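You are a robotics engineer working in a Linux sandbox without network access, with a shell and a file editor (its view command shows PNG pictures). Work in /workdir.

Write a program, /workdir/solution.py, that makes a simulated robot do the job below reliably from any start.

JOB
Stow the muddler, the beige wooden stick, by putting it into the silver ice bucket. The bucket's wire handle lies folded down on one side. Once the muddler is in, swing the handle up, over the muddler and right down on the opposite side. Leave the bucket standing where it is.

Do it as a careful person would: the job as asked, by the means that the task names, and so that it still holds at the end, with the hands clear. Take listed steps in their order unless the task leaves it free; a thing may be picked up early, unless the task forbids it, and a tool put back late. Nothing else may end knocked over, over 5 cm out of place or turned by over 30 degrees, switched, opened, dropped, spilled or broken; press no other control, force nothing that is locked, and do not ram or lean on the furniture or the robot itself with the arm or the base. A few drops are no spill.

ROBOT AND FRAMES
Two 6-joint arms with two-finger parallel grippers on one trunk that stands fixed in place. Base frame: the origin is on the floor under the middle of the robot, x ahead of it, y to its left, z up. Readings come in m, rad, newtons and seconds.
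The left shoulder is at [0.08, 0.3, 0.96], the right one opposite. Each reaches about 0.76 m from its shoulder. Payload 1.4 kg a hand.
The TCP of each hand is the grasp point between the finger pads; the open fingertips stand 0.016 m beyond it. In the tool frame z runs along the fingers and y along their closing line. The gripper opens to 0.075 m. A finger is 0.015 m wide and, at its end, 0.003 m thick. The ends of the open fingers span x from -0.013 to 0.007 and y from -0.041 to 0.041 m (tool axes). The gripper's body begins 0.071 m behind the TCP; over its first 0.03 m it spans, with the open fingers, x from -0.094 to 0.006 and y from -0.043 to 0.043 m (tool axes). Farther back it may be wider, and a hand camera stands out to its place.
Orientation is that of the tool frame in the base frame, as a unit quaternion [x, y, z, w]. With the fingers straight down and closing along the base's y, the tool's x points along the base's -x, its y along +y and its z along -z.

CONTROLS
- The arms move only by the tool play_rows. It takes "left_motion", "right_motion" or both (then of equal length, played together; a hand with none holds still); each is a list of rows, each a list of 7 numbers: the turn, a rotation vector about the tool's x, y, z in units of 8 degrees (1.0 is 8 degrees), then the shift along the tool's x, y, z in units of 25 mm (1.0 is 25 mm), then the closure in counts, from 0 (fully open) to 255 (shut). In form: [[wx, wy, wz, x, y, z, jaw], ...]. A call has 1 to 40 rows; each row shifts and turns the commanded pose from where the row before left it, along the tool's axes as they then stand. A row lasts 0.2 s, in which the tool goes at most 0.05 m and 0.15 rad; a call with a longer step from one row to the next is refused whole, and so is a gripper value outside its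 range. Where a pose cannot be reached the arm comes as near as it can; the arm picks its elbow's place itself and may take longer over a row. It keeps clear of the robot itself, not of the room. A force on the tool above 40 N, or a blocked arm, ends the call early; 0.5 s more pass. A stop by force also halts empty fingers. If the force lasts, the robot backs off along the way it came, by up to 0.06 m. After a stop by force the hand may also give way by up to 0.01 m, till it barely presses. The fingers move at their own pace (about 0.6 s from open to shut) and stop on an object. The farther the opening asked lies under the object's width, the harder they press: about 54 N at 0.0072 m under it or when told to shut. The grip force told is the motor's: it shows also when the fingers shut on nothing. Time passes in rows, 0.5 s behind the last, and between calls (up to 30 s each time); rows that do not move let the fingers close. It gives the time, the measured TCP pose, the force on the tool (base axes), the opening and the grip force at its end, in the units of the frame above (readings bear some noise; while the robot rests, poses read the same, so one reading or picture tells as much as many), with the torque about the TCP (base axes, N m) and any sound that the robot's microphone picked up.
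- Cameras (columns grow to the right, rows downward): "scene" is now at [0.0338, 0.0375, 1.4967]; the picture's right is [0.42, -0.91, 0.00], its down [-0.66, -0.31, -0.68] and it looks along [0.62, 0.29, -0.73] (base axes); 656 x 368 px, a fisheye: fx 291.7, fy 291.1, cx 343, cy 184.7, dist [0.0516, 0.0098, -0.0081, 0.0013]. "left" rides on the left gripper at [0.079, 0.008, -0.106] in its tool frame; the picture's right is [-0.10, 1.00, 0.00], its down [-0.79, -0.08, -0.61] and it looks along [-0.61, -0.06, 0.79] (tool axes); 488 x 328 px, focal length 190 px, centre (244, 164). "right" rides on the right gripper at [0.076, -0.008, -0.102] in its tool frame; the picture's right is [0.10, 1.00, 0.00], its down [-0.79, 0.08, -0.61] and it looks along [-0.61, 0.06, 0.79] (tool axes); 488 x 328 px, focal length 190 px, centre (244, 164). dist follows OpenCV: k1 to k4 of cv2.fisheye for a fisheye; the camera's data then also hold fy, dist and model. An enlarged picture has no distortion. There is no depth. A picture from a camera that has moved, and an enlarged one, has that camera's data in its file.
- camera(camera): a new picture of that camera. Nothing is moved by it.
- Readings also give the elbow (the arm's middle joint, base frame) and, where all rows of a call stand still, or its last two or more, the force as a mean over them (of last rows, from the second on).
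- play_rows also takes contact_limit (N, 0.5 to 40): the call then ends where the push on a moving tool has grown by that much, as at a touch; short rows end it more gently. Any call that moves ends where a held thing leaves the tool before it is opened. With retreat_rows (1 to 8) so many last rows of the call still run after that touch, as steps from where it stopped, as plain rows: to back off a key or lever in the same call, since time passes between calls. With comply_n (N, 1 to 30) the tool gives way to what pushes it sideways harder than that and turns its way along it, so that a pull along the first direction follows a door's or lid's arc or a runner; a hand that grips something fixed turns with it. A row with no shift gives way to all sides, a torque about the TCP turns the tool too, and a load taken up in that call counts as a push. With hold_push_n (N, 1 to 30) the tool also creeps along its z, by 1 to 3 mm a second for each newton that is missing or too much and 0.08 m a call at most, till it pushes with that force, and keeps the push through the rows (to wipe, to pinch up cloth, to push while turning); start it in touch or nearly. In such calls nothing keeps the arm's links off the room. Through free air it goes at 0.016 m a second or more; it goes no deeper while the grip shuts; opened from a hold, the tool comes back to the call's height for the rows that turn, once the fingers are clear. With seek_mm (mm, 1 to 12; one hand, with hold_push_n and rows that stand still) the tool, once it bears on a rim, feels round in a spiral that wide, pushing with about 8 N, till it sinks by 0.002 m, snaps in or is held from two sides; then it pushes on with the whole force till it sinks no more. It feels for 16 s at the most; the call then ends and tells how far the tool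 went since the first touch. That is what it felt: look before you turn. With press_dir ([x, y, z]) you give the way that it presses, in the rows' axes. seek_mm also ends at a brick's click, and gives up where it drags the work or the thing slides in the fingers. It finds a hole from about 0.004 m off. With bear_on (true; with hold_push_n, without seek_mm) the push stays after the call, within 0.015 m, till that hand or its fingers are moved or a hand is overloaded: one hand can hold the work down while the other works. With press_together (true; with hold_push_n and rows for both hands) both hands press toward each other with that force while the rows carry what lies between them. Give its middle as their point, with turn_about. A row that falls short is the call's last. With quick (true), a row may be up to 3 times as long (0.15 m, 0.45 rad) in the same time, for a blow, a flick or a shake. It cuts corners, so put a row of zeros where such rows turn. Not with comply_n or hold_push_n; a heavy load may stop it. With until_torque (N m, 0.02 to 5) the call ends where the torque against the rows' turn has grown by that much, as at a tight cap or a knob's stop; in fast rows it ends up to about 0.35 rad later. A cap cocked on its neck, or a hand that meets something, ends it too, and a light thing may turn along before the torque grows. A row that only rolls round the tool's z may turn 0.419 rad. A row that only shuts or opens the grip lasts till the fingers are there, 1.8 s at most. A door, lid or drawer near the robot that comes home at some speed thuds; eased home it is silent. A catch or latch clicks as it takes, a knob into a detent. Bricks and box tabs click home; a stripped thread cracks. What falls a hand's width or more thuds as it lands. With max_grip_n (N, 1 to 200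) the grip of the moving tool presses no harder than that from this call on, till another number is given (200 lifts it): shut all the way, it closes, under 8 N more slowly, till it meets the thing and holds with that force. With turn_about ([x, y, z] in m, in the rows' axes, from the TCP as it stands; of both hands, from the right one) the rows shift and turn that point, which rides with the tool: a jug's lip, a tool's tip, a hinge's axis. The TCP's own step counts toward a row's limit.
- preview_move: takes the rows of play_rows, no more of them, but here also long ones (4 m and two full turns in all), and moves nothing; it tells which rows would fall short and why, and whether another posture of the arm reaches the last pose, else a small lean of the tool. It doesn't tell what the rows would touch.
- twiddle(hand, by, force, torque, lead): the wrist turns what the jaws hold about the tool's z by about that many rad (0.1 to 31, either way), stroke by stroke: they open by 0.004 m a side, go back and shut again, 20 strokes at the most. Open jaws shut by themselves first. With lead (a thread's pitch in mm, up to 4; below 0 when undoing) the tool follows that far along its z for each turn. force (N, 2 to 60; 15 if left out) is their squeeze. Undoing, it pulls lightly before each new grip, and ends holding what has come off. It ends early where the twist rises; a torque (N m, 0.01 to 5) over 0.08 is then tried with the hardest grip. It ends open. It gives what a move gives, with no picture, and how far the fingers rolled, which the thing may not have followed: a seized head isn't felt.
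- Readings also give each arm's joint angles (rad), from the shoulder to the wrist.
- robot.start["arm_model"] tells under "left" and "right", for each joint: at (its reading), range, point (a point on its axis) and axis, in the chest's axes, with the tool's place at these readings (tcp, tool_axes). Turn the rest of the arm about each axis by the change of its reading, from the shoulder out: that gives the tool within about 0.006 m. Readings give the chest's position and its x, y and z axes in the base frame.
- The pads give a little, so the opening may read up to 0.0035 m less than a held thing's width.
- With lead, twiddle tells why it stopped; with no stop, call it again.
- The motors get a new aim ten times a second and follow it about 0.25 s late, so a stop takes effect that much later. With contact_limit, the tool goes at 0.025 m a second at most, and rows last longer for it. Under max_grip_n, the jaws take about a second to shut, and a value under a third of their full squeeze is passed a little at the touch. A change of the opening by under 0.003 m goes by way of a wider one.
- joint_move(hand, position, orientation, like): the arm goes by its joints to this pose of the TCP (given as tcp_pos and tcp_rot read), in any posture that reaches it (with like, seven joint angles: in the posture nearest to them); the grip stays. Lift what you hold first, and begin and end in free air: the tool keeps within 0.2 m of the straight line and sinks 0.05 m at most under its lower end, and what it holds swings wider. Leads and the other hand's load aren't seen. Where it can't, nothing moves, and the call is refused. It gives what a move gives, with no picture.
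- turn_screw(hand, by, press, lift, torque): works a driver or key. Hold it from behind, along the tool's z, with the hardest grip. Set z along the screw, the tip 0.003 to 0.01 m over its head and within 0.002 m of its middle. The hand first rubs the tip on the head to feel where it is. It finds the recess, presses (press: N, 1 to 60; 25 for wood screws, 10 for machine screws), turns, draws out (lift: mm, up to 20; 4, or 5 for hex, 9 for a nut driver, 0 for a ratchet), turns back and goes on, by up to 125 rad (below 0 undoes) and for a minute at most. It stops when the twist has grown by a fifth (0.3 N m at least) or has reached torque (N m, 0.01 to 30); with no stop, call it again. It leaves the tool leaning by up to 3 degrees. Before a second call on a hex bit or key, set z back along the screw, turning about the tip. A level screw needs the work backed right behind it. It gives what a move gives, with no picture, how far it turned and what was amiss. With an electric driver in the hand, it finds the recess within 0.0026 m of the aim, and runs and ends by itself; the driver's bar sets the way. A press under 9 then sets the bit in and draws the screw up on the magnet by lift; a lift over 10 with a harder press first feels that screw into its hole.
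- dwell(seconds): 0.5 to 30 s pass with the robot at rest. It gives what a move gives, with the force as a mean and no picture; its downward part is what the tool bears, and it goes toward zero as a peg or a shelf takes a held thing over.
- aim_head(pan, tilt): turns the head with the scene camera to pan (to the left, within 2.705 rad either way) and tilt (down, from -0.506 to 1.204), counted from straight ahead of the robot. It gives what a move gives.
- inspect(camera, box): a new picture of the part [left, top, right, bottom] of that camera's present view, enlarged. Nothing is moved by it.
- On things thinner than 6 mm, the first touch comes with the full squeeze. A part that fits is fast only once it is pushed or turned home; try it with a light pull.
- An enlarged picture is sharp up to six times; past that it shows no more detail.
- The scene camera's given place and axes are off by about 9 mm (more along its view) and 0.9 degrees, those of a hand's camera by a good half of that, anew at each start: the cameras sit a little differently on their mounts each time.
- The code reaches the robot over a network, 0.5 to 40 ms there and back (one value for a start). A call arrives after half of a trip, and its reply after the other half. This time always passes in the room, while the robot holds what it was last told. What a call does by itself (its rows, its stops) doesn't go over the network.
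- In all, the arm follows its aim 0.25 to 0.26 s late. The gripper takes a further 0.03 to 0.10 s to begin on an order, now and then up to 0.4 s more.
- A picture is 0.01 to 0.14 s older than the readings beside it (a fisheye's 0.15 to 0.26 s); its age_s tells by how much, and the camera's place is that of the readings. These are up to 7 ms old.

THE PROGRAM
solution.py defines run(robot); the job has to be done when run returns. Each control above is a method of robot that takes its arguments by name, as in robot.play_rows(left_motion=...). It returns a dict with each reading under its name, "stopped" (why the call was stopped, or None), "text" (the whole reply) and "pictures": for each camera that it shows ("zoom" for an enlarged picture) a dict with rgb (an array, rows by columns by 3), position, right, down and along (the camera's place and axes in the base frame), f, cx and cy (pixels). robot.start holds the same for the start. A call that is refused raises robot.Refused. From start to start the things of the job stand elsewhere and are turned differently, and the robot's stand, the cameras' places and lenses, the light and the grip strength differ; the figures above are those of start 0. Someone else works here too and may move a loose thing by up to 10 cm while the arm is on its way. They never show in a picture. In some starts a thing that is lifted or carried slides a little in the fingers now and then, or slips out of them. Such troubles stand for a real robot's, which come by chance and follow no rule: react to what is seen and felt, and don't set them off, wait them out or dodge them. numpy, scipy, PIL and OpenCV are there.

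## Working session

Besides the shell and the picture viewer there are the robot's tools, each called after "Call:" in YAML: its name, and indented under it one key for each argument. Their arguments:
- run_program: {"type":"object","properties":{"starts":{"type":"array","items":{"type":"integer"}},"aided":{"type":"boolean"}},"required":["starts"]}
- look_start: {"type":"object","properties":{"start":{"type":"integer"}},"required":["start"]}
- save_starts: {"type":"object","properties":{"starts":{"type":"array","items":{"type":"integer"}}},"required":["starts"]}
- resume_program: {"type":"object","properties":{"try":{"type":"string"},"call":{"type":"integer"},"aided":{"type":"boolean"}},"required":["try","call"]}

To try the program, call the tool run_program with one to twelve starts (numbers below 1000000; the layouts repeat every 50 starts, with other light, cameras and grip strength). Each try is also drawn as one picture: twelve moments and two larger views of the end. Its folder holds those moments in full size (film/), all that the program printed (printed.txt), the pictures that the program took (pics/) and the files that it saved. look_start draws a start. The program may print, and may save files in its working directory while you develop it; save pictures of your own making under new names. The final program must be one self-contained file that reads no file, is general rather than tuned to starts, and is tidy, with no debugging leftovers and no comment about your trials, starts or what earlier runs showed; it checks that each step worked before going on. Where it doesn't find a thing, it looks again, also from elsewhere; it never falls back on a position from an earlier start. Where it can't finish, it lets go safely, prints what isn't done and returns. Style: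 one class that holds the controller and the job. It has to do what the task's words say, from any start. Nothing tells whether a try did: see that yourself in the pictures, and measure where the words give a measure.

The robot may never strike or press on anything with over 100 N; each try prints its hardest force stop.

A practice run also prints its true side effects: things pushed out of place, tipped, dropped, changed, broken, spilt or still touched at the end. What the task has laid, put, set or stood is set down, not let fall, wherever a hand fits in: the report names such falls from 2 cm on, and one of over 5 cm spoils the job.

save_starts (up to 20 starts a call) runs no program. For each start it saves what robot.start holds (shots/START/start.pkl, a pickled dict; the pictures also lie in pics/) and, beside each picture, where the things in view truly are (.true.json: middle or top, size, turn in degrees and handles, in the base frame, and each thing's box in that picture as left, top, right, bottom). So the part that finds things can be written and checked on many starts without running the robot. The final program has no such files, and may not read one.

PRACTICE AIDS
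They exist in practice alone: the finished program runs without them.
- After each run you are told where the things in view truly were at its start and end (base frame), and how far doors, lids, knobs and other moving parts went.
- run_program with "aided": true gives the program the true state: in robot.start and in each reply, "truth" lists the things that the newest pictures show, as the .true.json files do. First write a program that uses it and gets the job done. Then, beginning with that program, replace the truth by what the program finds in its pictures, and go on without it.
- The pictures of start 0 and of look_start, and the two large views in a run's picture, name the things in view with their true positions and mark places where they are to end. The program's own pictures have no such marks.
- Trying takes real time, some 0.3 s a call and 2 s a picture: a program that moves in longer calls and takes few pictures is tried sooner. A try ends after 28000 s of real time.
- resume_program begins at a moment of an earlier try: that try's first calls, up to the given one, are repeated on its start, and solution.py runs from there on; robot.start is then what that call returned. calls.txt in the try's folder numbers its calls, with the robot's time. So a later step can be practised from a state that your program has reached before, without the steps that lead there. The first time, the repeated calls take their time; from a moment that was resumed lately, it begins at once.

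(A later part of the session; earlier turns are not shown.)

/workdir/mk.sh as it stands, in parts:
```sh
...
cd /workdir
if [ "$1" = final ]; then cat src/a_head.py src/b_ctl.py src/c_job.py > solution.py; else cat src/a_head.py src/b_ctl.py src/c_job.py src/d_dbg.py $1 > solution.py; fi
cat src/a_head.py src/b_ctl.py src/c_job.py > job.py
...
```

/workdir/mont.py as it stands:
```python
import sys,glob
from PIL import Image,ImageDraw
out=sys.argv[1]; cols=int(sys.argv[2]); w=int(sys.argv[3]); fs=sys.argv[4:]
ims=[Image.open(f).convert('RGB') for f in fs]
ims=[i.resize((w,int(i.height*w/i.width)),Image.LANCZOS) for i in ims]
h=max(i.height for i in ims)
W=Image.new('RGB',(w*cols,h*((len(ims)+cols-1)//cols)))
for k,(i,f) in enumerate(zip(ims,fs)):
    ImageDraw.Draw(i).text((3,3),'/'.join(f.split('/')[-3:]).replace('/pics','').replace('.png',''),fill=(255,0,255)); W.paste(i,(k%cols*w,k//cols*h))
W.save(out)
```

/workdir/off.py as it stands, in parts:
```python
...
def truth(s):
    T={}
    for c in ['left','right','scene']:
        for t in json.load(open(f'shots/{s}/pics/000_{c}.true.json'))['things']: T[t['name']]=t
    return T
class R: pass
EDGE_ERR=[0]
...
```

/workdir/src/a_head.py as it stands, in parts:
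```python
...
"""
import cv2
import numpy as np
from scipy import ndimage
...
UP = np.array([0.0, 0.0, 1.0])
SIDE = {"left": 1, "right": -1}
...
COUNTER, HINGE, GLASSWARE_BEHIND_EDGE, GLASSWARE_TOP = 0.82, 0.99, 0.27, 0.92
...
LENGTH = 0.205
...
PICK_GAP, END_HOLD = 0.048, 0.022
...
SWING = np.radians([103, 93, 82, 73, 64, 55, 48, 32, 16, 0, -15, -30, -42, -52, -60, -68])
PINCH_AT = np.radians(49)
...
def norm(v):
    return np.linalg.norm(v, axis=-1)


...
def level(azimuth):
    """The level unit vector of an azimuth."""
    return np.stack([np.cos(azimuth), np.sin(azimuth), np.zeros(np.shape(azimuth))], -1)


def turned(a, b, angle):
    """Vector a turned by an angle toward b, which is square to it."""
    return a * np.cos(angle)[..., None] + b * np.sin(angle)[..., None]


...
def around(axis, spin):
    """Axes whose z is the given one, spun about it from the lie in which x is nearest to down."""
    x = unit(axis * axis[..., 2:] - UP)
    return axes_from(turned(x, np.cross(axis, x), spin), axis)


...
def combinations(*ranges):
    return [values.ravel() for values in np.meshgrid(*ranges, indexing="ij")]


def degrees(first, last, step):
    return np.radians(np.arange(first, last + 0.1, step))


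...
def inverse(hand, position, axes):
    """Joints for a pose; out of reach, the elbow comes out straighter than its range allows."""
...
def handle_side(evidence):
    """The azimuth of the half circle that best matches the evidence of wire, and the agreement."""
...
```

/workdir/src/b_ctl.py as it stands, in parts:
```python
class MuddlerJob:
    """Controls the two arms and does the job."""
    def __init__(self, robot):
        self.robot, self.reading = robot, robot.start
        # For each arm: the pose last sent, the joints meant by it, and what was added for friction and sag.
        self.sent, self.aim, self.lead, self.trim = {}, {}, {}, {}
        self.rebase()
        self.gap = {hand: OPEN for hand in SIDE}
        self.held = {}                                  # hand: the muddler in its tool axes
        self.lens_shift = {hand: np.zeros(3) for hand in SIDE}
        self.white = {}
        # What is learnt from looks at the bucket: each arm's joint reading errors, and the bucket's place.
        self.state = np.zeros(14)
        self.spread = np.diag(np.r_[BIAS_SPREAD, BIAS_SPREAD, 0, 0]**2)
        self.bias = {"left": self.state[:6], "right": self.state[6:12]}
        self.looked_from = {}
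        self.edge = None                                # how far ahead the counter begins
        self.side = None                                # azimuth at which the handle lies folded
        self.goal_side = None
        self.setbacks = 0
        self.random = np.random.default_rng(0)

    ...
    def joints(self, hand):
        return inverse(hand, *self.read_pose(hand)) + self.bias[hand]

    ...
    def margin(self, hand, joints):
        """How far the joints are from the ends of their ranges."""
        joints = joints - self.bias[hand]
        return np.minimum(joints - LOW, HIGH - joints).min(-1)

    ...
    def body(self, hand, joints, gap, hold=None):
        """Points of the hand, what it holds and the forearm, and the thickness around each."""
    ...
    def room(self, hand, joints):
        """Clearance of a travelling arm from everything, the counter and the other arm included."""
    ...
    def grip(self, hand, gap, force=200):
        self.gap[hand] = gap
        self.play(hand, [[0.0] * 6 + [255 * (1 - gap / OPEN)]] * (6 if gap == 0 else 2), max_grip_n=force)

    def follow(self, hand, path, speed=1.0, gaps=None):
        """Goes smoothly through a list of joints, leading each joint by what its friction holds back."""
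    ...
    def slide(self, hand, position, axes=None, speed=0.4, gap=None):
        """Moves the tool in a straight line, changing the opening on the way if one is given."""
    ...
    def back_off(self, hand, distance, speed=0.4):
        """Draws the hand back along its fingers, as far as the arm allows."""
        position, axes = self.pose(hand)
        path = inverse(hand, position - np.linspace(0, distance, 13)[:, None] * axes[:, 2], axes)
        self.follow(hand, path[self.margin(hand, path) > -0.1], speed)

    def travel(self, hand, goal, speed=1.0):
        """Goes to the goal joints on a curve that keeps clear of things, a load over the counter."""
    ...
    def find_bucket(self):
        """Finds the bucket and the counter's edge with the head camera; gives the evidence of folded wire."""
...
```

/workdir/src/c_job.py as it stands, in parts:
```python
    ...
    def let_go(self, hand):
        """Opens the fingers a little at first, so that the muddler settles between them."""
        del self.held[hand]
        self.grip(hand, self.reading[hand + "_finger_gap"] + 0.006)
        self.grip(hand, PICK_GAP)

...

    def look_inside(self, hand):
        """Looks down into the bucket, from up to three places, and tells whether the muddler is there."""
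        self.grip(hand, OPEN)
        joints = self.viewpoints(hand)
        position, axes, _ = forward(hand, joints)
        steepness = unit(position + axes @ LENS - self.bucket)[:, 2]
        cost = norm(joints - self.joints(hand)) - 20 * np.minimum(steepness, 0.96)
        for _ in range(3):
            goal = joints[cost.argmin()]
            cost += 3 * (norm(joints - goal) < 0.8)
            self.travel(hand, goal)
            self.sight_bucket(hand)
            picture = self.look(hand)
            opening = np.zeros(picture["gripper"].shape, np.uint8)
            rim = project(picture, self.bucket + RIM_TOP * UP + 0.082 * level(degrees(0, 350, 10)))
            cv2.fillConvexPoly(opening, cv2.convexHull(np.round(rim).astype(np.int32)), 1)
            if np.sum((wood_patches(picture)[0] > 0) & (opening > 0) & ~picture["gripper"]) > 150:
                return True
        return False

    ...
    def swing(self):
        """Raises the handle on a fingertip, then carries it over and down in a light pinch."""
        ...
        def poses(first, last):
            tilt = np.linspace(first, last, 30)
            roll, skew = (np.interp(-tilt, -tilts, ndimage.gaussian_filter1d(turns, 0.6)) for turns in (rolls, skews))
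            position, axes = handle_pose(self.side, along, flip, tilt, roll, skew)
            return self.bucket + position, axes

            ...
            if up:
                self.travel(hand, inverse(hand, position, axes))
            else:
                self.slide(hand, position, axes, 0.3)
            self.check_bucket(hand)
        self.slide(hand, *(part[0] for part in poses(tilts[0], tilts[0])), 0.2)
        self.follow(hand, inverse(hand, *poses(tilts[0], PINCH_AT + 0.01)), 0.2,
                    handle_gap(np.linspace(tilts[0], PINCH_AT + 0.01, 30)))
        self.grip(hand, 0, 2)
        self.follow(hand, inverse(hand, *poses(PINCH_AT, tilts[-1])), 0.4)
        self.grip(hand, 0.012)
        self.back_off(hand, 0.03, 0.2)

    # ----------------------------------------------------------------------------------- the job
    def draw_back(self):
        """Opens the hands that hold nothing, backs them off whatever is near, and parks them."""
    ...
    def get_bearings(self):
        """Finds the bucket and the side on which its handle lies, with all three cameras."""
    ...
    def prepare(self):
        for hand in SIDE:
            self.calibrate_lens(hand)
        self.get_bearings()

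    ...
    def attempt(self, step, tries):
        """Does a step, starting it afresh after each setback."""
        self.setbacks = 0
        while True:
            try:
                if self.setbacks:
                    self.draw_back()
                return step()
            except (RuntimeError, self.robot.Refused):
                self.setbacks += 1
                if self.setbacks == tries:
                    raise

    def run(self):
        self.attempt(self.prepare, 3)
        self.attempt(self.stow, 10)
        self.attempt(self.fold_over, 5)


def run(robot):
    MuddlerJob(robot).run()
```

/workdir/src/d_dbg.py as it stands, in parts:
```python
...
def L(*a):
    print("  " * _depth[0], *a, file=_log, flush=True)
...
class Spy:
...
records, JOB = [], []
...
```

```bash
cd /workdir; head -70 runs/024_start13/log.txt | cut -c1-260
```

```text
 . follow left #1 [0.44 0.43 1.  ] err [-3.2 -0.5 -1.5] F [1.0, 0.3, -1.5] gap 0.0753
 - calibrate_lens #3 None [0.002  0.0011 0.0045] 0.1s
 . follow right #4 [ 0.44 -0.43  1.  ] err [-1.5  1.   0. ] F [5.2, -0.5, -0.2] gap 0.0749
 - calibrate_lens #6 None [-0.0054  0.001   0.0155] 0.1s
 - find_bucket #9 arr(180,) ('B [0.6123 0.0449] true ([0.615, 0.057, 0.915], 160.0, 0, 93.0) side False bias ', [0.7]) 0.8s
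 > survey (right, 3) call 9 t 7.2
   . follow right #10 [ 0.504 -0.045  1.11 ] err [0.8 0.9 8.2] F [-4.6, -3.8, -3.5] gap 0.0749
   - sight_bucket #11 arr(180,) ('B [0.6148 0.0596] true ([0.615, 0.057, 0.915], 160.0, 0, 93.0) side 162 bias [-0.4  0.1  0.2  1.3 -0.4  2.1]', [0.57, 0.93]) 0.3s
   . follow right #13 [ 0.504 -0.074  1.053] err [-0.3  0.6 -1. ] F [3.2, 1.0, 0.3] gap 0.0749
   - sight_bucket #14 arr(180,) ('B [0.6136 0.0591] true ([0.615, 0.057, 0.915], 160.0, 0, 93.0) side 162 bias [-0.1 -0.1  0.4  1.2 -0.1  2.2]', [0.93]) 0.2s
   . follow right #15 [0.472 0.058 1.109] err [ 0.7  0.4 -3.5] F [3.2, 2.9, 3.3] gap 0.0749
   - sight_bucket #16 arr(180,) ('B [0.6147 0.0588] true ([0.615, 0.057, 0.915], 160.0, 0, 93.0) side 162 bias [ 0.1  0.   0.3  1.2 -0.2  2.1]', [0.97]) 0.2s
 < survey #16 arr(180,)  3.5s
 . follow right #17 [ 0.44 -0.43  1.  ] err [-4.1  2.3 -2.1] F [4.6, -1.1, 0.5] gap 0.0749
 - find_muddler #20 ([ 0.6952 -0.2193  0.833 ], [ 0.4348 -0.9005  0.    ]) ('true', ([0.693, -0.204, 0.834], 116.0, 0), [0.62, 1.0]) 0.7s
 > pick (right, ([ 0.6952 -0.2193  0.833 ], [ 0.4348 -0.9005  0.    ])) call 20 t 40.6
   - plan_pick #20 (2.1828, (1, -0.0200, -0.9599, 0.4363))  0.1s
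   - grip #21 None ('right', (0.048,), 0.0482, 0.1, 'F', [2.6, -0.3, 0.2]) 0.0s
   . follow right #22 [ 0.662 -0.213  0.891] err [4.  1.4 4.3] F [0.4, -0.1, 0.5] gap 0.0482
   - sight_lying #23 None ('true', ([0.605, -0.186, 0.833], 116.0, 90), [0.0, 0.0]) 0.1s
 RESULT 0 the muddler could not be picked up
 > draw_back () call 23 t 49.0
   . follow left #24 [0.44 0.43 1.  ] err [-1.6 -0.2  1.9] F [-1.3, -0.2, -1.6] gap 0.0753
   . follow right #25 [ 0.44 -0.43  1.  ] err [-4.2  0.9 -2. ] F [6.8, -2.7, 1.7] gap 0.0482
 < draw_back #25   0.0s
 - find_muddler #28 ([ 0.6075 -0.2002  0.833 ], [ 0.4468 -0.8947  0.    ]) ('true', ([0.605, -0.186, 0.833], 116.0, 90), [0.63, 1.0]) 0.3s
 > pick (right, ([ 0.6075 -0.2002  0.833 ], [ 0.4468 -0.8947  0.    ])) call 28 t 57.7
   - plan_pick #28 (4.1484, (1, -0.0200, -1.3963, 0.6981))  0.0s
   - grip #29 None ('right', (0.048,), 0.0482, 0.1, 'F', [4.8, -2.0, 1.5]) 0.0s
   . follow right #30 [ 0.557 -0.203  0.888] err [ 2.  -0.7 -0.7] F [-0.1, -0.9, 2.0] gap 0.0482
   - sight_lying #31 ([ 0.611  -0.1873  0.8245], [ 0.4421 -0.897   0.    ]) ('true', ([0.605, -0.186, 0.833], 116.0, 90), [0.99, 0.89]) 0.3s
   . follow right #32 [ 0.574 -0.184  0.863] err [0.  0.7 0.1] F [-7.2, -2.0, 0.8] gap 0.0482
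   - sight_lying #33 ([ 0.6089 -0.1868  0.8265], [ 0.4394 -0.8983  0.    ]) ('true', ([0.605, -0.186, 0.833], 116.0, 90), [0.99, 0.73]) 0.2s
   . follow right #34 [ 0.588 -0.175  0.83 ] err [ 7.5 -0.5 19. ] F [-1.8, -2.9, 4.9] gap 0.0482
   - sight_lying #35 ([ 0.6064 -0.1861  0.8273], [ 0.445  -0.8955  0.    ]) ('true', ([0.605, -0.186, 0.833], 116.0, 90), [1.0, 0.68]) 0.2s
   REL land moved [0. 0.] [  3.6 -10.4  19.3] tip -8.4 err [ 7.5 -0.5 19. ] gap 0.0482
   . follow right #37 [ 0.584 -0.177  0.825] err [12.   0.9 23.4] F [-1.8, -1.1, 7.7] gap 0.0477
   REL step moved [0. 0.] [  3.3 -11.4  18.2] tip -8.7 err [12.   0.9 23.4] gap 0.0477
   - grip #39 None ('right', (0, 5), 0.0174, 5.2, 'F', [-4.0, -1.6, 4.5]) 0.0s
   - grip #40 None ('right', (0,), 0.0167, 49.6, 'F', [-2.5, -1.8, 4.1]) 0.0s
   REL shut moved [4. 0.] [ 2.5 -3.  14.1] tip -6.8 err [ 9.  -0.  14.6] gap 0.0167
   . follow right #42 [ 0.58  -0.179  0.904] err [-3.  -0.2 -4.9] F [3.3, 0.5, -2.6] gap 0.0167
   - sight_stick #43 ([ 0.5925 -0.1871  0.8869], [ 0.439  -0.8984 -0.0086]) ('true', ([0.591, -0.186, 0.89], 116.0, 68), [0.98]) 0.2s
   - check_hold #43 None ([-0.0107  0.0008  0.0187], [-0.9851  0.0021  0.1719]) 0.2s
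 < pick #43   2.5s
 RESULT 40 ok (array([-0.0107,  0.0008,  0.0187]), array([-0.9851,  0.0021,  0.1719]))
 . follow right #44 [ 0.584 -0.177  0.831] err [3.6 2.1 9.2] F [0.8, 0.3, 3.3] gap 0.0167
 - grip #45 None ('right', (0.022699999999999998,), 0.0228, 0.0, 'F', [-0.5, -0.1, 3.4]) 0.0s
 - grip #46 None ('right', (0.048,), 0.0475, 0.0, 'F', [0.3, -1.0, 2.9]) 0.0s
 - let_go #46 None (None, array([ 0.5959, -0.1712,  0.8493])) 0.0s
 . follow right #47 [ 0.561 -0.178  0.885] err [0.8 0.5 1. ] F [5.9, 0.7, -0.6] gap 0.0479
 > draw_back () call 47 t 94.5
   . follow left #48 [0.44 0.43 1.  ] err [-1.1  0.1  4. ] F [1.1, -1.2, 0.1] gap 0.0753
   . follow right #49 [ 0.44 -0.43  1.  ] err [ 0.1  0.5 -0.1] F [0.8, 0.4, -2.4] gap 0.0479
 < draw_back #49   2.4s
 - find_muddler #52 ([ 0.614  -0.1915  0.833 ], [ 0.4307 -0.9025  0.    ]) ('true', ([0.612, -0.177, 0.834], 116.0, 36), [0.62, 1.0]) 0.5s
 > pick (right, ([ 0.614  -0.1915  0.833 ], [ 0.4307 -0.9025  0.    ])) call 52 t 105.6
   - plan_pick #52 (5.2750, (1, -0.0200, -1.3963, 0.7854))  0.0s
   - grip #53 None ('right', (0.048,), 0.0479, 0.1, 'F', [0.5, 0.1, -1.0]) 0.0s
   . follow right #54 [ 0.558 -0.196  0.886] err [1.4 0.6 1.7] F [1.9, 0.2, 2.1] gap 0.0479
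   - sight_lying #55 ([ 0.618  -0.1782  0.8248], [ 0.4234 -0.906   0.    ]) ('true', ([0.612, -0.177, 0.834], 116.0, 36), [1.0, 0.9]) 0.4s
   . follow right #56 [ 0.576 -0.176  0.862] err [1.8 0.9 1.5] F [-4.1, -1.8, 1.0] gap 0.0479
   - sight_lying #57 ([ 0.6152 -0.1778  0.8273], [ 0.4247 -0.9053  0.    ]) ('true', ([0.612, -0.177, 0.834], 116.0, 36), [0.99, 0.75]) 0.5s
   . follow right #58 [ 0.591 -0.167  0.83 ] err [ 7.1 -0.9 19.2] F [-8.4, -2.8, 7.0] gap 0.0478
   - sight_lying #59 ([ 0.6132 -0.1776  0.8276], [ 0.4284 -0.9036  0.    ]) ('true', ([0.612, -0.177, 0.834], 116.0, 36), [0.99, 0.68]) 0.3s
   REL land moved [0. 0.] [ 4.  -9.7 21.4] tip -8.6 err [ 7.1 -0.9 19.2] gap 0.0478
   . follow right #61 [ 0.59  -0.167  0.825] err [10.9 -0.2 24.1] F [-3.9, -2.2, 7.8] gap 0.0478
   REL step moved [0. 0.] [  3.5 -12.   18.9] tip -8.8 err [10.9 -0.2 24.1] gap 0.0478
   - grip #63 None ('right', (0, 5), 0.0001, 26.5, 'F', [-3.0, -2.3, 4.2]) 0.0s
   - grip #64 None ('right', (0,), 0.0001, 27.3, 'F', [-3.3, -0.7, 4.9]) 0.0s
```

```bash
cd /workdir; grep -v "sight_bucket\|follow left" runs/024_start14/log.txt | sed -n 10,75p | cut -c1-200
```

```text
 . follow right #17 [ 0.44 -0.43  1.  ] err [-2.7  1.1 -0.5] F [3.7, -1.7, 1.3] gap 0.0751
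 - find_muddler #20 ([ 0.691  -0.2052  0.833 ], [ 0.4361 -0.8999  0.    ]) ('true', ([0.676, -0.216, 0.834], 117.0, 0), [0.64, 0.99]) 0.6s
 > pick (right, ([ 0.691  -0.2052  0.833 ], [ 0.4361 -0.8999  0.    ])) call 20 t 42.1
   - plan_pick #20 (2.4383, (1, -0.0200, 1.3963, 0.4363))  0.1s
   - grip #21 None ('right', (0.048,), 0.0479, 0.0, 'F', [2.3, -0.5, 0.6]) 0.0s
   . follow right #22 [ 0.658 -0.199  0.891] err [4.1 1.2 4.3] F [-9.0, -2.4, -1.1] gap 0.0479
   - sight_lying #23 ([ 0.67   -0.2074  0.8291], [ 0.4682 -0.8836 -0.    ]) ('true', ([0.676, -0.216, 0.834], 117.0, 0), [0.99, 0.81]) 0.2s
   - plan_pick #23 (1.7112, (1, -0.0200, 1.3963, 0.3491))  0.0s
   - grip #24 None ('right', (0.048,), 0.0479, 0.1, 'F', [-8.3, -2.2, -0.6]) 0.0s
   . follow right #25 [ 0.642 -0.2    0.888] err [-2.7 -0.  -4.9] F [6.0, 1.3, 1.1] gap 0.0479
   - sight_lying #26 ([ 0.6685 -0.1994  0.8228], [ 0.4641 -0.8858 -0.    ]) ('true', ([0.676, -0.216, 0.834], 117.0, 0), [0.99, 0.82]) 0.5s
   . follow right #27 [ 0.647 -0.188  0.861] err [1.8 0.2 2. ] F [-14.0, -5.3, -0.5] gap 0.0479
   - sight_lying #28 ([ 0.6681 -0.1996  0.8238], [ 0.4629 -0.8864 -0.    ]) ('true', ([0.676, -0.216, 0.834], 117.0, 0), [0.99, 0.8]) 0.2s
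   . follow right #29 [ 0.655 -0.184  0.827] err [ 0.3 -0.9 17.6] F [-9.6, -3.4, 4.4] gap 0.0485
   - sight_lying #30 ([ 0.6686 -0.2     0.8237], [ 0.4606 -0.8876  0.    ]) ('true', ([0.676, -0.216, 0.834], 117.0, 0), [0.97, 0.88]) 0.3s
   REL land moved [0. 0.] [-3.9  3.  20.7] tip -4.1 err [ 0.3 -0.9 17.6] gap 0.0485
   . follow right #32 [ 0.654 -0.184  0.824] err [ 1.4 -1.5 20.9] F [-1.4, 0.6, 3.7] gap 0.0485
   REL step moved [0. 0.] [-4.5  3.2 21.5] tip -3.3 err [ 1.4 -1.5 20.9] gap 0.0485
   - grip #34 None ('right', (0, 5), 0.0185, 8.9, 'F', [-8.1, -0.9, 0.7]) 0.0s
   - grip #35 None ('right', (0,), 0.0179, 51.6, 'F', [-6.6, -3.0, -0.6]) 0.0s
   REL shut moved [5. 0.] [-3.   6.4 15.2] tip -2.8 err [ 5.1  2.2 16. ] gap 0.0179
   !! 37 play_rows stopped in row 18 (right hand): the held thing left the tool; the commanded pose is now the measured one []
 RESULT 0 a move of the right arm failed: the muddler slipped out of the fingers
 > draw_back () call 37 t 74.2
   - grip #39 None ('right', (0.0121,), 0.012, 0.0, 'F', [5.0, 1.0, 1.2]) 0.0s
   . follow right #40 [ 0.44 -0.43  1.  ] err [-2.6  1.5 -3. ] F [1.9, -0.2, -1.3] gap 0.012
 < draw_back #40   1.6s
 - find_muddler #43 ([ 0.7057 -0.1862  0.833 ], [ 0.4836 -0.8753  0.    ]) ('true', ([0.693, -0.197, 0.832], 121.0, 108), [0.62, 0.99]) 0.5s
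 > pick (right, ([ 0.7057 -0.1862  0.833 ], [ 0.4836 -0.8753  0.    ])) call 43 t 86.9
   - plan_pick #43 (4.2582, (1, -0.0200, -1.3963, 0.6981))  0.0s
   - grip #44 None ('right', (0.048,), 0.048, 0.1, 'F', [2.7, -1.0, -0.3]) 0.0s
   . follow right #45 [ 0.656 -0.191  0.888] err [3.9 1.7 4.3] F [-1.6, -0.8, 0.6] gap 0.048
   - sight_lying #46 ([ 0.6931 -0.1889  0.8268], [ 0.5006 -0.8657  0.    ]) ('true', ([0.693, -0.197, 0.832], 121.0, 108), [0.99, 0.73]) 0.4s
   . follow right #47 [ 0.655 -0.188  0.865] err [-0.3  1.   0.1] F [-0.6, -1.0, 1.6] gap 0.048
   - sight_lying #48 ([ 0.6909 -0.1876  0.8291], [ 0.5028 -0.8644  0.    ]) ('true', ([0.693, -0.197, 0.832], 121.0, 108), [0.99, 0.65]) 0.3s
   . follow right #49 [ 0.669 -0.177  0.832] err [ 4.6 -2.6 16.4] F [-11.6, -2.8, 5.0] gap 0.048
   - sight_lying #50 ([ 0.6899 -0.1874  0.8288], [ 0.5043 -0.8635 -0.    ]) ('true', ([0.693, -0.197, 0.832], 121.0, 108), [0.99, 0.62]) 0.5s
   REL land moved [0. 0.] [ 4.1 -5.3 21.5] tip -9.8 err [ 4.6 -2.6 16.4] gap 0.048
   . follow right #52 [ 0.671 -0.176  0.828] err [ 4.  -3.5 20.9] F [-10.6, -3.4, 6.5] gap 0.048
   REL step moved [0. 0.] [ 3.9 -6.7 20.3] tip -9.8 err [ 4.  -3.5 20.9] gap 0.048
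   - grip #54 None ('right', (0, 5), 0.0174, 7.2, 'F', [-1.2, -0.8, 3.1]) 0.0s
   - grip #55 None ('right', (0,), 0.0165, 56.4, 'F', [-1.8, -1.2, 2.8]) 0.0s
   REL shut moved [13. -1.] [  2.3 -11.2  11.4] tip -3.2 err [10.9  2.5 17. ] gap 0.0165
   !! 57 play_rows stopped in row 15 (right hand): the held thing left the tool; the commanded pose is now the measured one []
 RESULT 40 a move of the right arm failed: the muddler slipped out of the fingers
 > draw_back () call 57 t 113.6
   - grip #59 None ('right', (0.012,), 0.0119, 0.1, 'F', [-0.6, -0.6, -0.1]) 0.0s
   . follow right #60 [ 0.44 -0.43  1.  ] err [-1.2  1.1 -0.7] F [4.6, 0.2, 2.1] gap 0.0119
 < draw_back #60   0.0s
 - find_muddler #63 ([ 0.7094 -0.1713  0.833 ], [ 0.5401 -0.8416  0.    ]) ('true', ([0.696, -0.184, 0.832], 123.0, 108), [0.61, 0.99]) 0.7s
 > pick (right, ([ 0.7094 -0.1713  0.833 ], [ 0.5401 -0.8416  0.    ])) call 63 t 123.2
   - plan_pick #63 (5.3346, (1, -0.0200, -1.3963, 0.7854))  0.0s
   - grip #64 None ('right', (0.048,), 0.0478, 0.0, 'F', [4.0, -0.6, 1.5]) 0.0s
   . follow right #65 [ 0.654 -0.183  0.886] err [0.1 1.5 0.5] F [-1.1, -0.7, 0.7] gap 0.0478
   - sight_lying #66 ([ 0.7003 -0.1738  0.8263], [ 0.5496 -0.8354  0.    ]) ('true', ([0.696, -0.184, 0.832], 123.0, 108), [0.99, 0.71]) 0.6s
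   . follow right #67 [ 0.658 -0.177  0.863] err [-0.7  0.8  0.7] F [-4.9, -0.5, 1.3] gap 0.0478
   - sight_lying #68 ([ 0.6972 -0.1726  0.8286], [ 0.5539 -0.8326  0.    ]) ('true', ([0.696, -0.184, 0.832], 123.0, 108), [0.98, 0.65]) 0.5s
   . follow right #69 [ 0.672 -0.165  0.832] err [ 5.7 -2.1 18.3] F [-3.9, -1.4, 5.3] gap 0.048
   - sight_lying #70 ([ 0.6954 -0.1725  0.829 ], [ 0.5554 -0.8316  0.    ]) ('true', ([0.696, -0.184, 0.832], 123.0, 108), [0.98, 0.61]) 0.3s
   REL land moved [0. 0.] [ 4.4 -6.7 22.8] tip -9.6 err [ 5.7 -2.1 18.3] gap 0.048
   . follow right #72 [ 0.674 -0.164  0.827] err [ 5.1 -3.7 22.6] F [-10.1, -3.8, 6.3] gap 0.0478
   REL step moved [0. 0.] [ 4.  -7.5 21.1] tip -10.1 err [ 5.1 -3.7 22.6] gap 0.0478
   - grip #74 None ('right', (0, 5), 0.0001, 35.9, 'F', [-2.6, -1.2, 1.1]) 0.0s
   - grip #75 None ('right', (0,), 0.0001, 35.6, 'F', [-1.6, -1.0, 1.9]) 0.0s
   REL shut moved [38.  1.] [ 1.8 -1.4  9.9] tip -5.1 err [ 6.6  1.3 10.3] gap 0.0001
   - grip #77 None ('right', (0.048,), 0.0477, 0.1, 'F', [1.7, -0.3, 2.3]) 0.0s
```

```bash
cd /workdir; grep -l "left the tool" runs/*/log.txt; grep -n "left the tool" runs/*/log.txt | cut -c1-150; grep -v "sight_bucket\|follow left" runs/021_start14/log.txt | grep -A22 "> pick" | cut -c1-200 | head -60
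```

```text
runs/017_start0/log.txt
runs/019_start2/log.txt
runs/020_start11/log.txt
runs/024_start14/log.txt
runs/017_start0/log.txt:37:   !! 38 play_rows stopped in row 12 (right hand): the held thing left the tool; the commanded pose is now the measured one
runs/019_start2/log.txt:47:     !! 40 play_rows stopped in row 14 (right hand): the held thing left the tool; the commanded pose is now the measured o
runs/020_start11/log.txt:45:   !! 40 play_rows stopped in row 3 (right hand): the held thing left the tool; the commanded pose is now the measured one
runs/020_start11/log.txt:46:   EXC draw_back RuntimeError('the left arm did not get there: stopped in row 3 (right hand): the held thing left the tool
runs/024_start14/log.txt:35:   !! 37 play_rows stopped in row 18 (right hand): the held thing left the tool; the commanded pose is now the measured on
runs/024_start14/log.txt:58:   !! 57 play_rows stopped in row 15 (right hand): the held thing left the tool; the commanded pose is now the measured on
   > pick (right, ([ 0.6889 -0.2047  0.833 ], [ 0.4388 -0.8986  0.    ])) call 30 t 92.5
     - plan_pick #30 (2.9123, (1, -0.0200, 1.5708, 0.5236))  0.0s
     - grip #31 None ('right', (0.048,), 0.048, 0.0, 'F', [3.0, -0.8, 0.5]) 0.0s
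     . follow right #32 [ 0.662 -0.195  0.885] err [2.9 1.4 3. ] F [-8.4, -2.1, 0.2] gap 0.048
     - sight_lying #33 ([ 0.6701 -0.2134  0.8235], [ 0.4421 -0.897  -0.    ]) ('true', ([0.676, -0.216, 0.834], 117.0, 0), [1.0, 0.92]) 0.5s
     . follow right #34 [ 0.662 -0.195  0.885] err [ 2.2  1.1 -0.4] F [1.6, 0.2, 1.4] gap 0.048
     - plan_pick #34 (2.2118, (1, -0.0200, 1.5708, 0.4363))  0.1s
     - grip #35 None ('right', (0.048,), 0.048, 0.1, 'F', [1.4, -0.3, 1.4]) 0.0s
     . follow right #36 [ 0.648 -0.202  0.877] err [-5.2 -0.6 -4.9] F [-13.5, -3.4, -1.0] gap 0.048
     - sight_lying #37 ([ 0.6696 -0.2122  0.8221], [ 0.4407 -0.8977 -0.    ]) ('true', ([0.676, -0.216, 0.834], 117.0, 0), [1.0, 0.86]) 0.5s
     . follow right #38 [ 0.656 -0.197  0.855] err [ 2.4 -0.1  4.9] F [-2.3, -1.0, 0.6] gap 0.048
     - sight_lying #39 ([ 0.6696 -0.2128  0.8241], [ 0.4399 -0.8981  0.    ]) ('true', ([0.676, -0.216, 0.834], 117.0, 0), [0.99, 0.85]) 0.6s
     . follow right #40 [ 0.666 -0.192  0.832] err [-0.7 -0.5 11.9] F [-10.9, -2.7, 2.2] gap 0.0481
     - sight_lying #41 ([ 0.67   -0.2142  0.825 ], [ 0.4396 -0.8982  0.    ]) ('true', ([0.676, -0.216, 0.834], 117.0, 0), [0.94, 0.83]) 0.4s
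     . follow right #42 [ 0.659 -0.196  0.828] err [ 6.2 -0.1 12.9] F [6.3, 2.0, 4.0] gap 0.0308
     - grip #43 None ('right', (0,), 0.0177, 55.8, 'F', [-1.0, 0.4, 1.8]) 0.0s
     . follow right #44 [ 0.665 -0.196  0.891] err [ -6.   -2.9 -14.8] F [-8.7, -1.1, -1.9] gap 0.0177
     - sight_stick #45 ([ 0.6727 -0.2163  0.8602], [ 0.4449 -0.8953 -0.0231]) ('true', ([0.679, -0.214, 0.867], 118.0, 62), [0.86]) 0.2s
     - check_hold #45 None ([0.022  0.002  0.0161], [0.9998 0.009  0.0192]) 0.2s
   < pick #45   5.6s
   - plan_entry #45 (49.6770, (1.8500, 1.2217, 0.9599, 0.5934))  0.7s
   - plan_entry #45 (19.7217, (6.0388, 0.0000, 0.7854, 0.5585))  0.2s
   - plan_entry #45 (5.0526, (6.0388, 0.0000, 0.7854, 0.4887))  0.2s
```

```bash
cd /workdir; ls runs/024_start14 runs/024_start14/pics | head -80; cat runs/024_start14/printed.txt | tail -20
```

```text
runs/024_start14:
calls.txt
film
film.png
log.txt
moves.pkl
pics
printed.txt
rec.pkl
solution.py

runs/024_start14/pics:
000_left.json
000_left.png
000_right.json
000_right.png
000_scene.json
000_scene.png
002_left.json
002_left.png
003_zoom.json
003_zoom.png
006_right.json
006_right.png
007_zoom.json
007_zoom.png
009_scene.json
009_scene.png
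010_zoom.json
010_zoom.png
013_right.json
013_right.png
017_right.json
017_right.png
020_right.json
020_right.png
024_scene.json
024_scene.png
025_zoom.json
025_zoom.png
029_right.json
029_right.png
032_right.json
032_right.png
035_right.json
035_right.png
037_right.json
037_right.png
038_right.json
038_right.png
040_right.json
040_right.png
044_right.json
044_right.png
052_scene.json
052_scene.png
053_zoom.json
053_zoom.png
057_right.json
057_right.png
059_right.json
059_right.png
062_right.json
062_right.png
063_right.json
063_right.png
065_right.json
065_right.png
069_right.json
069_right.png
077_scene.json
077_scene.png
078_zoom.json
078_zoom.png
082_right.json
082_right.png
084_right.json
084_right.png
086_right.json
086_right.png
```

```bash
cd /workdir; cat runs/024_start14/calls.txt | sed -n 33,48p | cut -c1-220; python3 mont.py o.png 2 600 runs/024_start14/pics/037_right.png runs/024_start14/pics/038_right.png runs/024_start14/pics/040_right.png runs/024_start14/pics/044_right.png runs/024_start14/pics/063_right.png runs/024_start14/pics/069_right.png
```

```text
33 64.7 s camera
34 68.4 s play_rows
35 70.2 s play_rows
36 70.2 s camera
37 74.2 s play_rows
38 75.3 s play_rows
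39 76.4 s play_rows
40 85.9 s play_rows
41 86.9 s aim_head
42 87.0 s camera
43 87.0 s inspect
44 88.6 s play_rows
45 96.8 s play_rows
46 96.9 s camera
47 99.0 s play_rows
48 99.0 s camera
```

View /workdir/o.png

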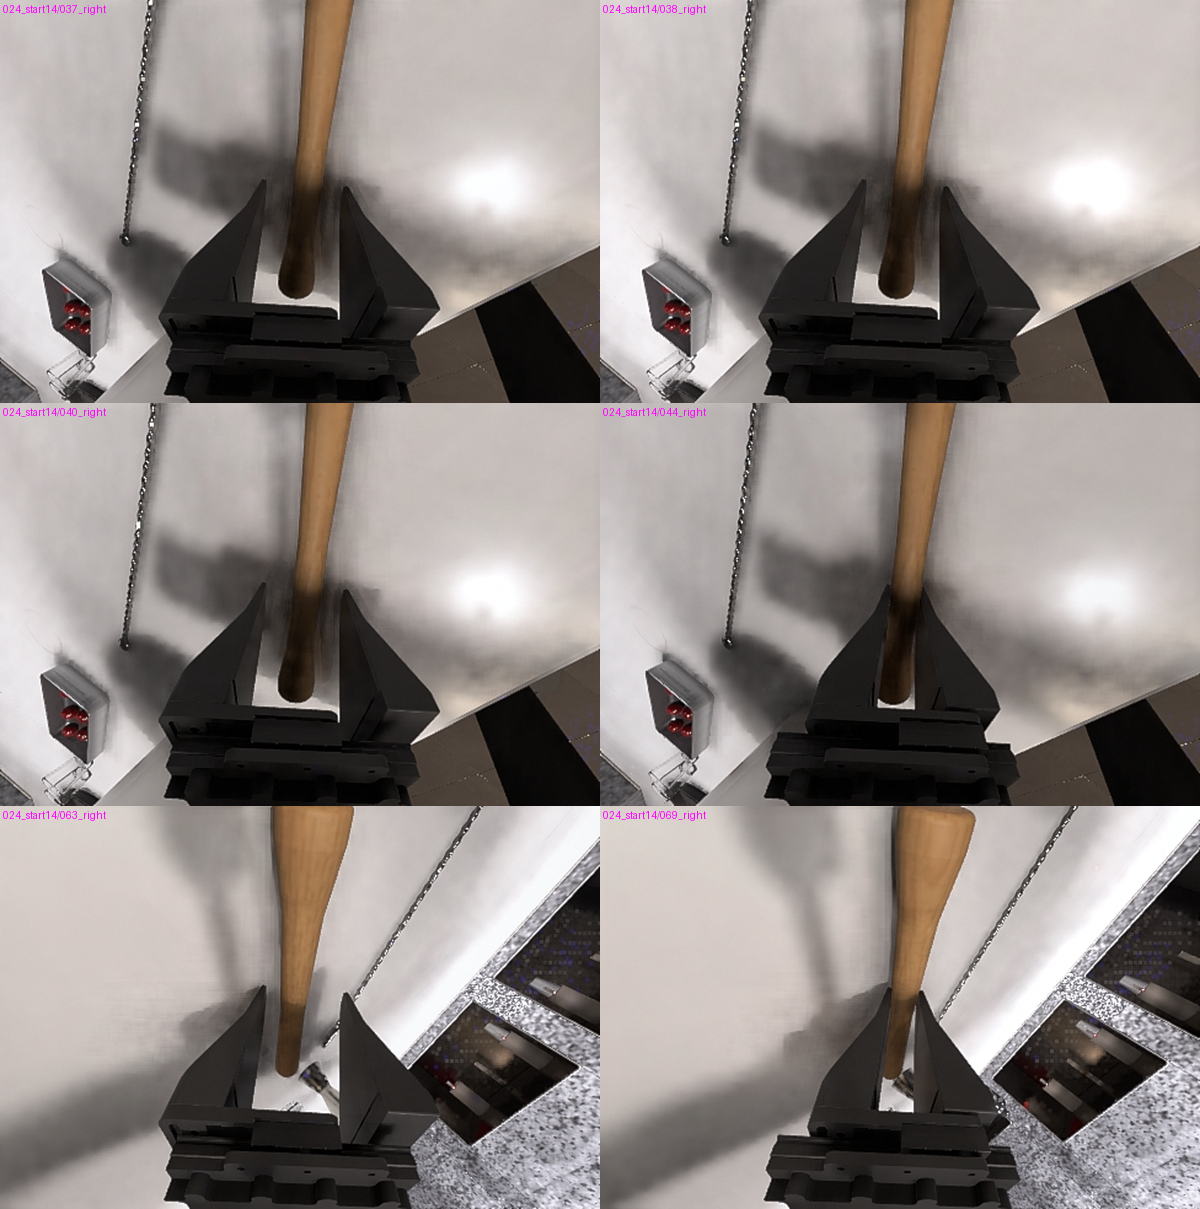

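```bash
cd /workdir; rm -rf src_v2; cp -r src src_v2; python3 - <<'E'
import re
p='src/c_job.py'; s=open(p).read()
s=s.replace('''        self.grip(hand, 0, 2)
        self.follow(hand, inverse(hand, *poses(PINCH_AT, tilts[-1])), 0.4)
''','''        self.grip(hand, 0, 2)
        if self.reading[hand + "_finger_gap"] < 0.0015:
            raise RuntimeError("the fingers missed the handle")
        self.follow(hand, inverse(hand, *poses(PINCH_AT, tilts[-1])), 0.4)
''')
s=s.replace('''    def look_inside(self, hand):''','''    def lay_down(self, hand):
        """Lays the held muddler on the counter, as flat as the hand allows."""
        middle, axis = self.held[hand]
        azimuth, spin, slope, y = combinations(degrees(0, 330, 30), degrees(0, 345, 15), degrees(-40, 40, 10),
                                               SIDE[hand] * np.array([0.15, 0.25, 0.35]))
        axes = around(turned(level(azimuth), UP, slope), spin) @ around(axis, np.array(0.0)).T
        height = COUNTER + 0.013 + np.abs(np.sin(slope)) * LENGTH / 2
        position = np.stack([np.full(len(y), self.edge + 0.12), y, height], 1) - axes @ middle
        down, above = inverse(hand, position, axes), inverse(hand, position + 0.05 * UP, axes)
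        points, thickness = self.body(hand, down, PICK_GAP)
        able = ((np.minimum(self.margin(hand, down), self.margin(hand, above)) > 0.1)
                & ((points[..., 2] - thickness).min(1) > COUNTER) & (self.room(hand, above) > 0.015))
        if not able.any():
            raise RuntimeError("no place to lay the muddler down")
        best = np.where(able, np.abs(slope) + 0.02 * norm(above - self.joints(hand)), np.inf).argmin()
        self.travel(hand, above[best], 0.7)
        self.slide(hand, position[best], speed=0.2)
        self.let_go(hand)
        self.back_off(hand, 0.04)

    def look_inside(self, hand):''')
s=s[:s.index('    def run(self):')]+'''    def run(self):
        undone = ["the muddler is not in the bucket", "the handle is not swung over"]
        try:
            self.attempt(self.prepare, 3)
            self.attempt(self.stow, 10)
            del undone[0]
            self.attempt(self.fold_over, 5)
            print("Done: the muddler is in the bucket and the handle lies on the other side.")
        except self.troubles as trouble:
            print(f"Not done: {'; '.join(undone)} ({trouble}).")
            for hand in list(self.held):
                with suppress(*self.troubles):
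                    self.lay_down(hand)
            with suppress(*self.troubles):
                self.draw_back()


def run(robot):
    MuddlerJob(robot).run()
'''
s=s.replace("except (RuntimeError, self.robot.Refused):","except self.troubles:")
open(p,'w').write(s)
p='src/b_ctl.py'; s=open(p).read()
s=s.replace('''        self.robot, self.reading = robot, robot.start
''','''        self.robot, self.reading = robot, robot.start
        self.troubles = RuntimeError, robot.Refused
''')
open(p,'w').write(s)
p='src/a_head.py'; s=open(p).read()
s=s.replace('import cv2\n','from contextlib import suppress\n\nimport cv2\n',1)
open(p,'w').write(s)
E
sed -i 's/^class R: pass/class R: Refused=KeyError/' off.py
cat > src/x_rel.py <<'E'

def run(robot):
    global SWING
    job = MuddlerJob(Spy(robot)); JOB.append(job)
    _sc2 = MuddlerJob.swing_course
    try:
        job.prepare()
        for last in (-15, -30, 0):
            def sc2(s, *a):
                c, p = _sc2(s, *a)
                if p is None: return c, p
                n = int(np.sum(p[3] >= np.radians(last) - 0.01))
                return c, (*p[:3], p[3][:n], p[4][:n], p[5][:n])
            MuddlerJob.swing_course = sc2
            job.swing()
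            job.robot.dwell(seconds=2.0); job.robot.camera(camera="scene")
            now = job.robot.truth["ice bucket handle"]["now"]; L("RELEASED", last, now)
            job.draw_back()
            L("HEAD", np.degrees(handle_side(job.find_bucket())[0]), handle_side(job.find_bucket())[1])
            if abs(now) < 80: break
            job.get_bearings()
    except Exception: L(traceback.format_exc()); print(traceback.format_exc().split(chr(10))[-2])
    pickle.dump(records, open("rec.pkl", "wb"))
E
./mk.sh src/x_rel.py
```

```text
(no output)
```

Call:
run_program:
  starts: [4]
  aided: true

```text
start 4: the program ran to its end; ended at 134 s after 56 calls; force stops 0; side effects: none; picture: runs/025_start4/film.png
truly, at the start (base frame, m): muddler middle [0.553, -0.268, 0.834], turned -47.0 degrees; ice bucket middle [0.57, 0.088, 0.915], turned -90.0 degrees; ice bucket handle middle [0.506, 0.089, 0.987], turned to 93.0 degrees (shut 93.0, open -93.0); jigger middle [0.78, -0.235, 0.864], turned -90.0 degrees; garnish dish middle [0.795, 0.33, 0.835], turned -88.0 degrees; tumbler middle [0.795, -0.35, 0.866], turned -90.0 degrees; top tool unit drawer middle [0.73, -0.122, 0.692], slid to 0.0 (shut 0.0, open 0.475); bar spoon middle [0.755, -0.052, 0.824], turned -88.0 degrees; tumbler middle [0.807, -0.47, 0.866], turned -90.0 degrees
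truly, at the end (base frame, m): muddler middle [0.553, -0.268, 0.834], turned -47.0 degrees; ice bucket middle [0.574, 0.088, 0.915], turned -91.0 degrees; ice bucket handle middle [0.637, 0.089, 0.987], turned to -93.0 degrees (shut 93.0, open -93.0); ice cube middle [0.573, 0.131, 0.836], turned 96.0 degrees; ice cube middle [0.61, 0.109, 0.836], turned 36.0 degrees; shot glass middle [0.785, 0.53, 0.85], turned -90.0 degrees; ice cube middle [0.573, 0.088, 0.836], turned -84.0 degrees; tumbler middle [0.795, -0.35, 0.866], turned -90.0 degrees; tumbler middle [0.807, -0.47, 0.866], turned -90.0 degrees; cocktail cherry middle [0.779, 0.298, 0.833], turned 60.0 degrees; ice cube middle [0.535, 0.067, 0.836], turned -144.0 degrees; garnish dish middle [0.795, 0.33, 0.835], turned -88.0 degrees; tumbler middle [0.795, -0.59, 0.866], turned -90.0 degrees; cocktail cherry middle [0.811, 0.332, 0.833], turned 10.0 degrees; jigger middle [0.78, -0.235, 0.864], turned -90.0 degrees; shot glass middle [0.785, 0.61, 0.85], turned -90.0 degrees
truly, parts that move: ice bucket handle turns from 93 (shut) to -93 (open) degrees: 93 at the start, -93 to 93 on the way, -93 at the end; top tool unit drawer slides from 0 (shut) to 475 (open) mm: 0 at the start, 0 to 0 on the way, 0 at the end
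```

```bash
cd /workdir; grep "RELEASED\|HEAD\|grip\|TRUE\|course\|!!" runs/025_start4/log.txt | cut -c1-200
```

```text
   course 6.5 left -45.0 1 -68.0 [ 30  30  20  10   0 -10 -10 -20 -40 -50 -60 -70 -70 -60 -60 -50] [ 0  0  0  0  0  0  0  0  0 12 24 36 48 60 60 60]
   course 3.4 left -30.0 1 -68.0 [  40   40   30   20   10    0  -10  -30  -50  -70  -80  -90 -100 -110 -120 -130] [ 0  0  0  0  0  0  0  0  0  0 12 24 24 24 24 24]
   course 2.0 left -15.0 1 -68.0 [  40   40   30   20   10    0  -10  -30  -50  -70  -90 -100 -110 -120 -130 -140] [ 0  0  0  0  0  0  0  0  0  0  0 12 12 12 12 12]
   course 1.8 left 0.0 1 -68.0 [  40   40   30   20   10    0  -10  -30  -50  -70  -90 -100 -110 -120 -130 -140] [ 0  0  0  0  0  0  0  0  0  0  0 12 12 12 12 12]
     TRUE [0.57, 0.088, 0.915] -90.0 0 93.0
   - grip #27 None ('left', (0.06,), 0.0601, 0.0, 'F', [0.4, 0.1, -0.6]) 0.0s
     TRUE [0.57, 0.088, 0.915] -90.0 0 93.0
     TRUE [0.57, 0.088, 0.915] -90.0 0 93.0
     TRUE [0.57, 0.088, 0.915] -90.0 0 93.0
     TRUE [0.57, 0.088, 0.915] -90.0 0 93.0
     TRUE [0.573, 0.088, 0.915] -90.0 0 51.7
   - grip #41 None ('left', (0, 2), 0.0044, 6.1, 'F', [2.2, -1.9, -0.2]) 0.0s
     TRUE [0.574, 0.088, 0.915] -91.0 0 -15.8
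   - grip #44 None ('left', (0.012,), 0.0116, 0.1, 'F', [-0.1, -0.7, 0.6]) 0.0s
     TRUE [0.574, 0.088, 0.915] -91.0 0 -14.9
 RELEASED -15 -14.9
 HEAD 2.7841160184500054e-15 0.9463493572149111
```

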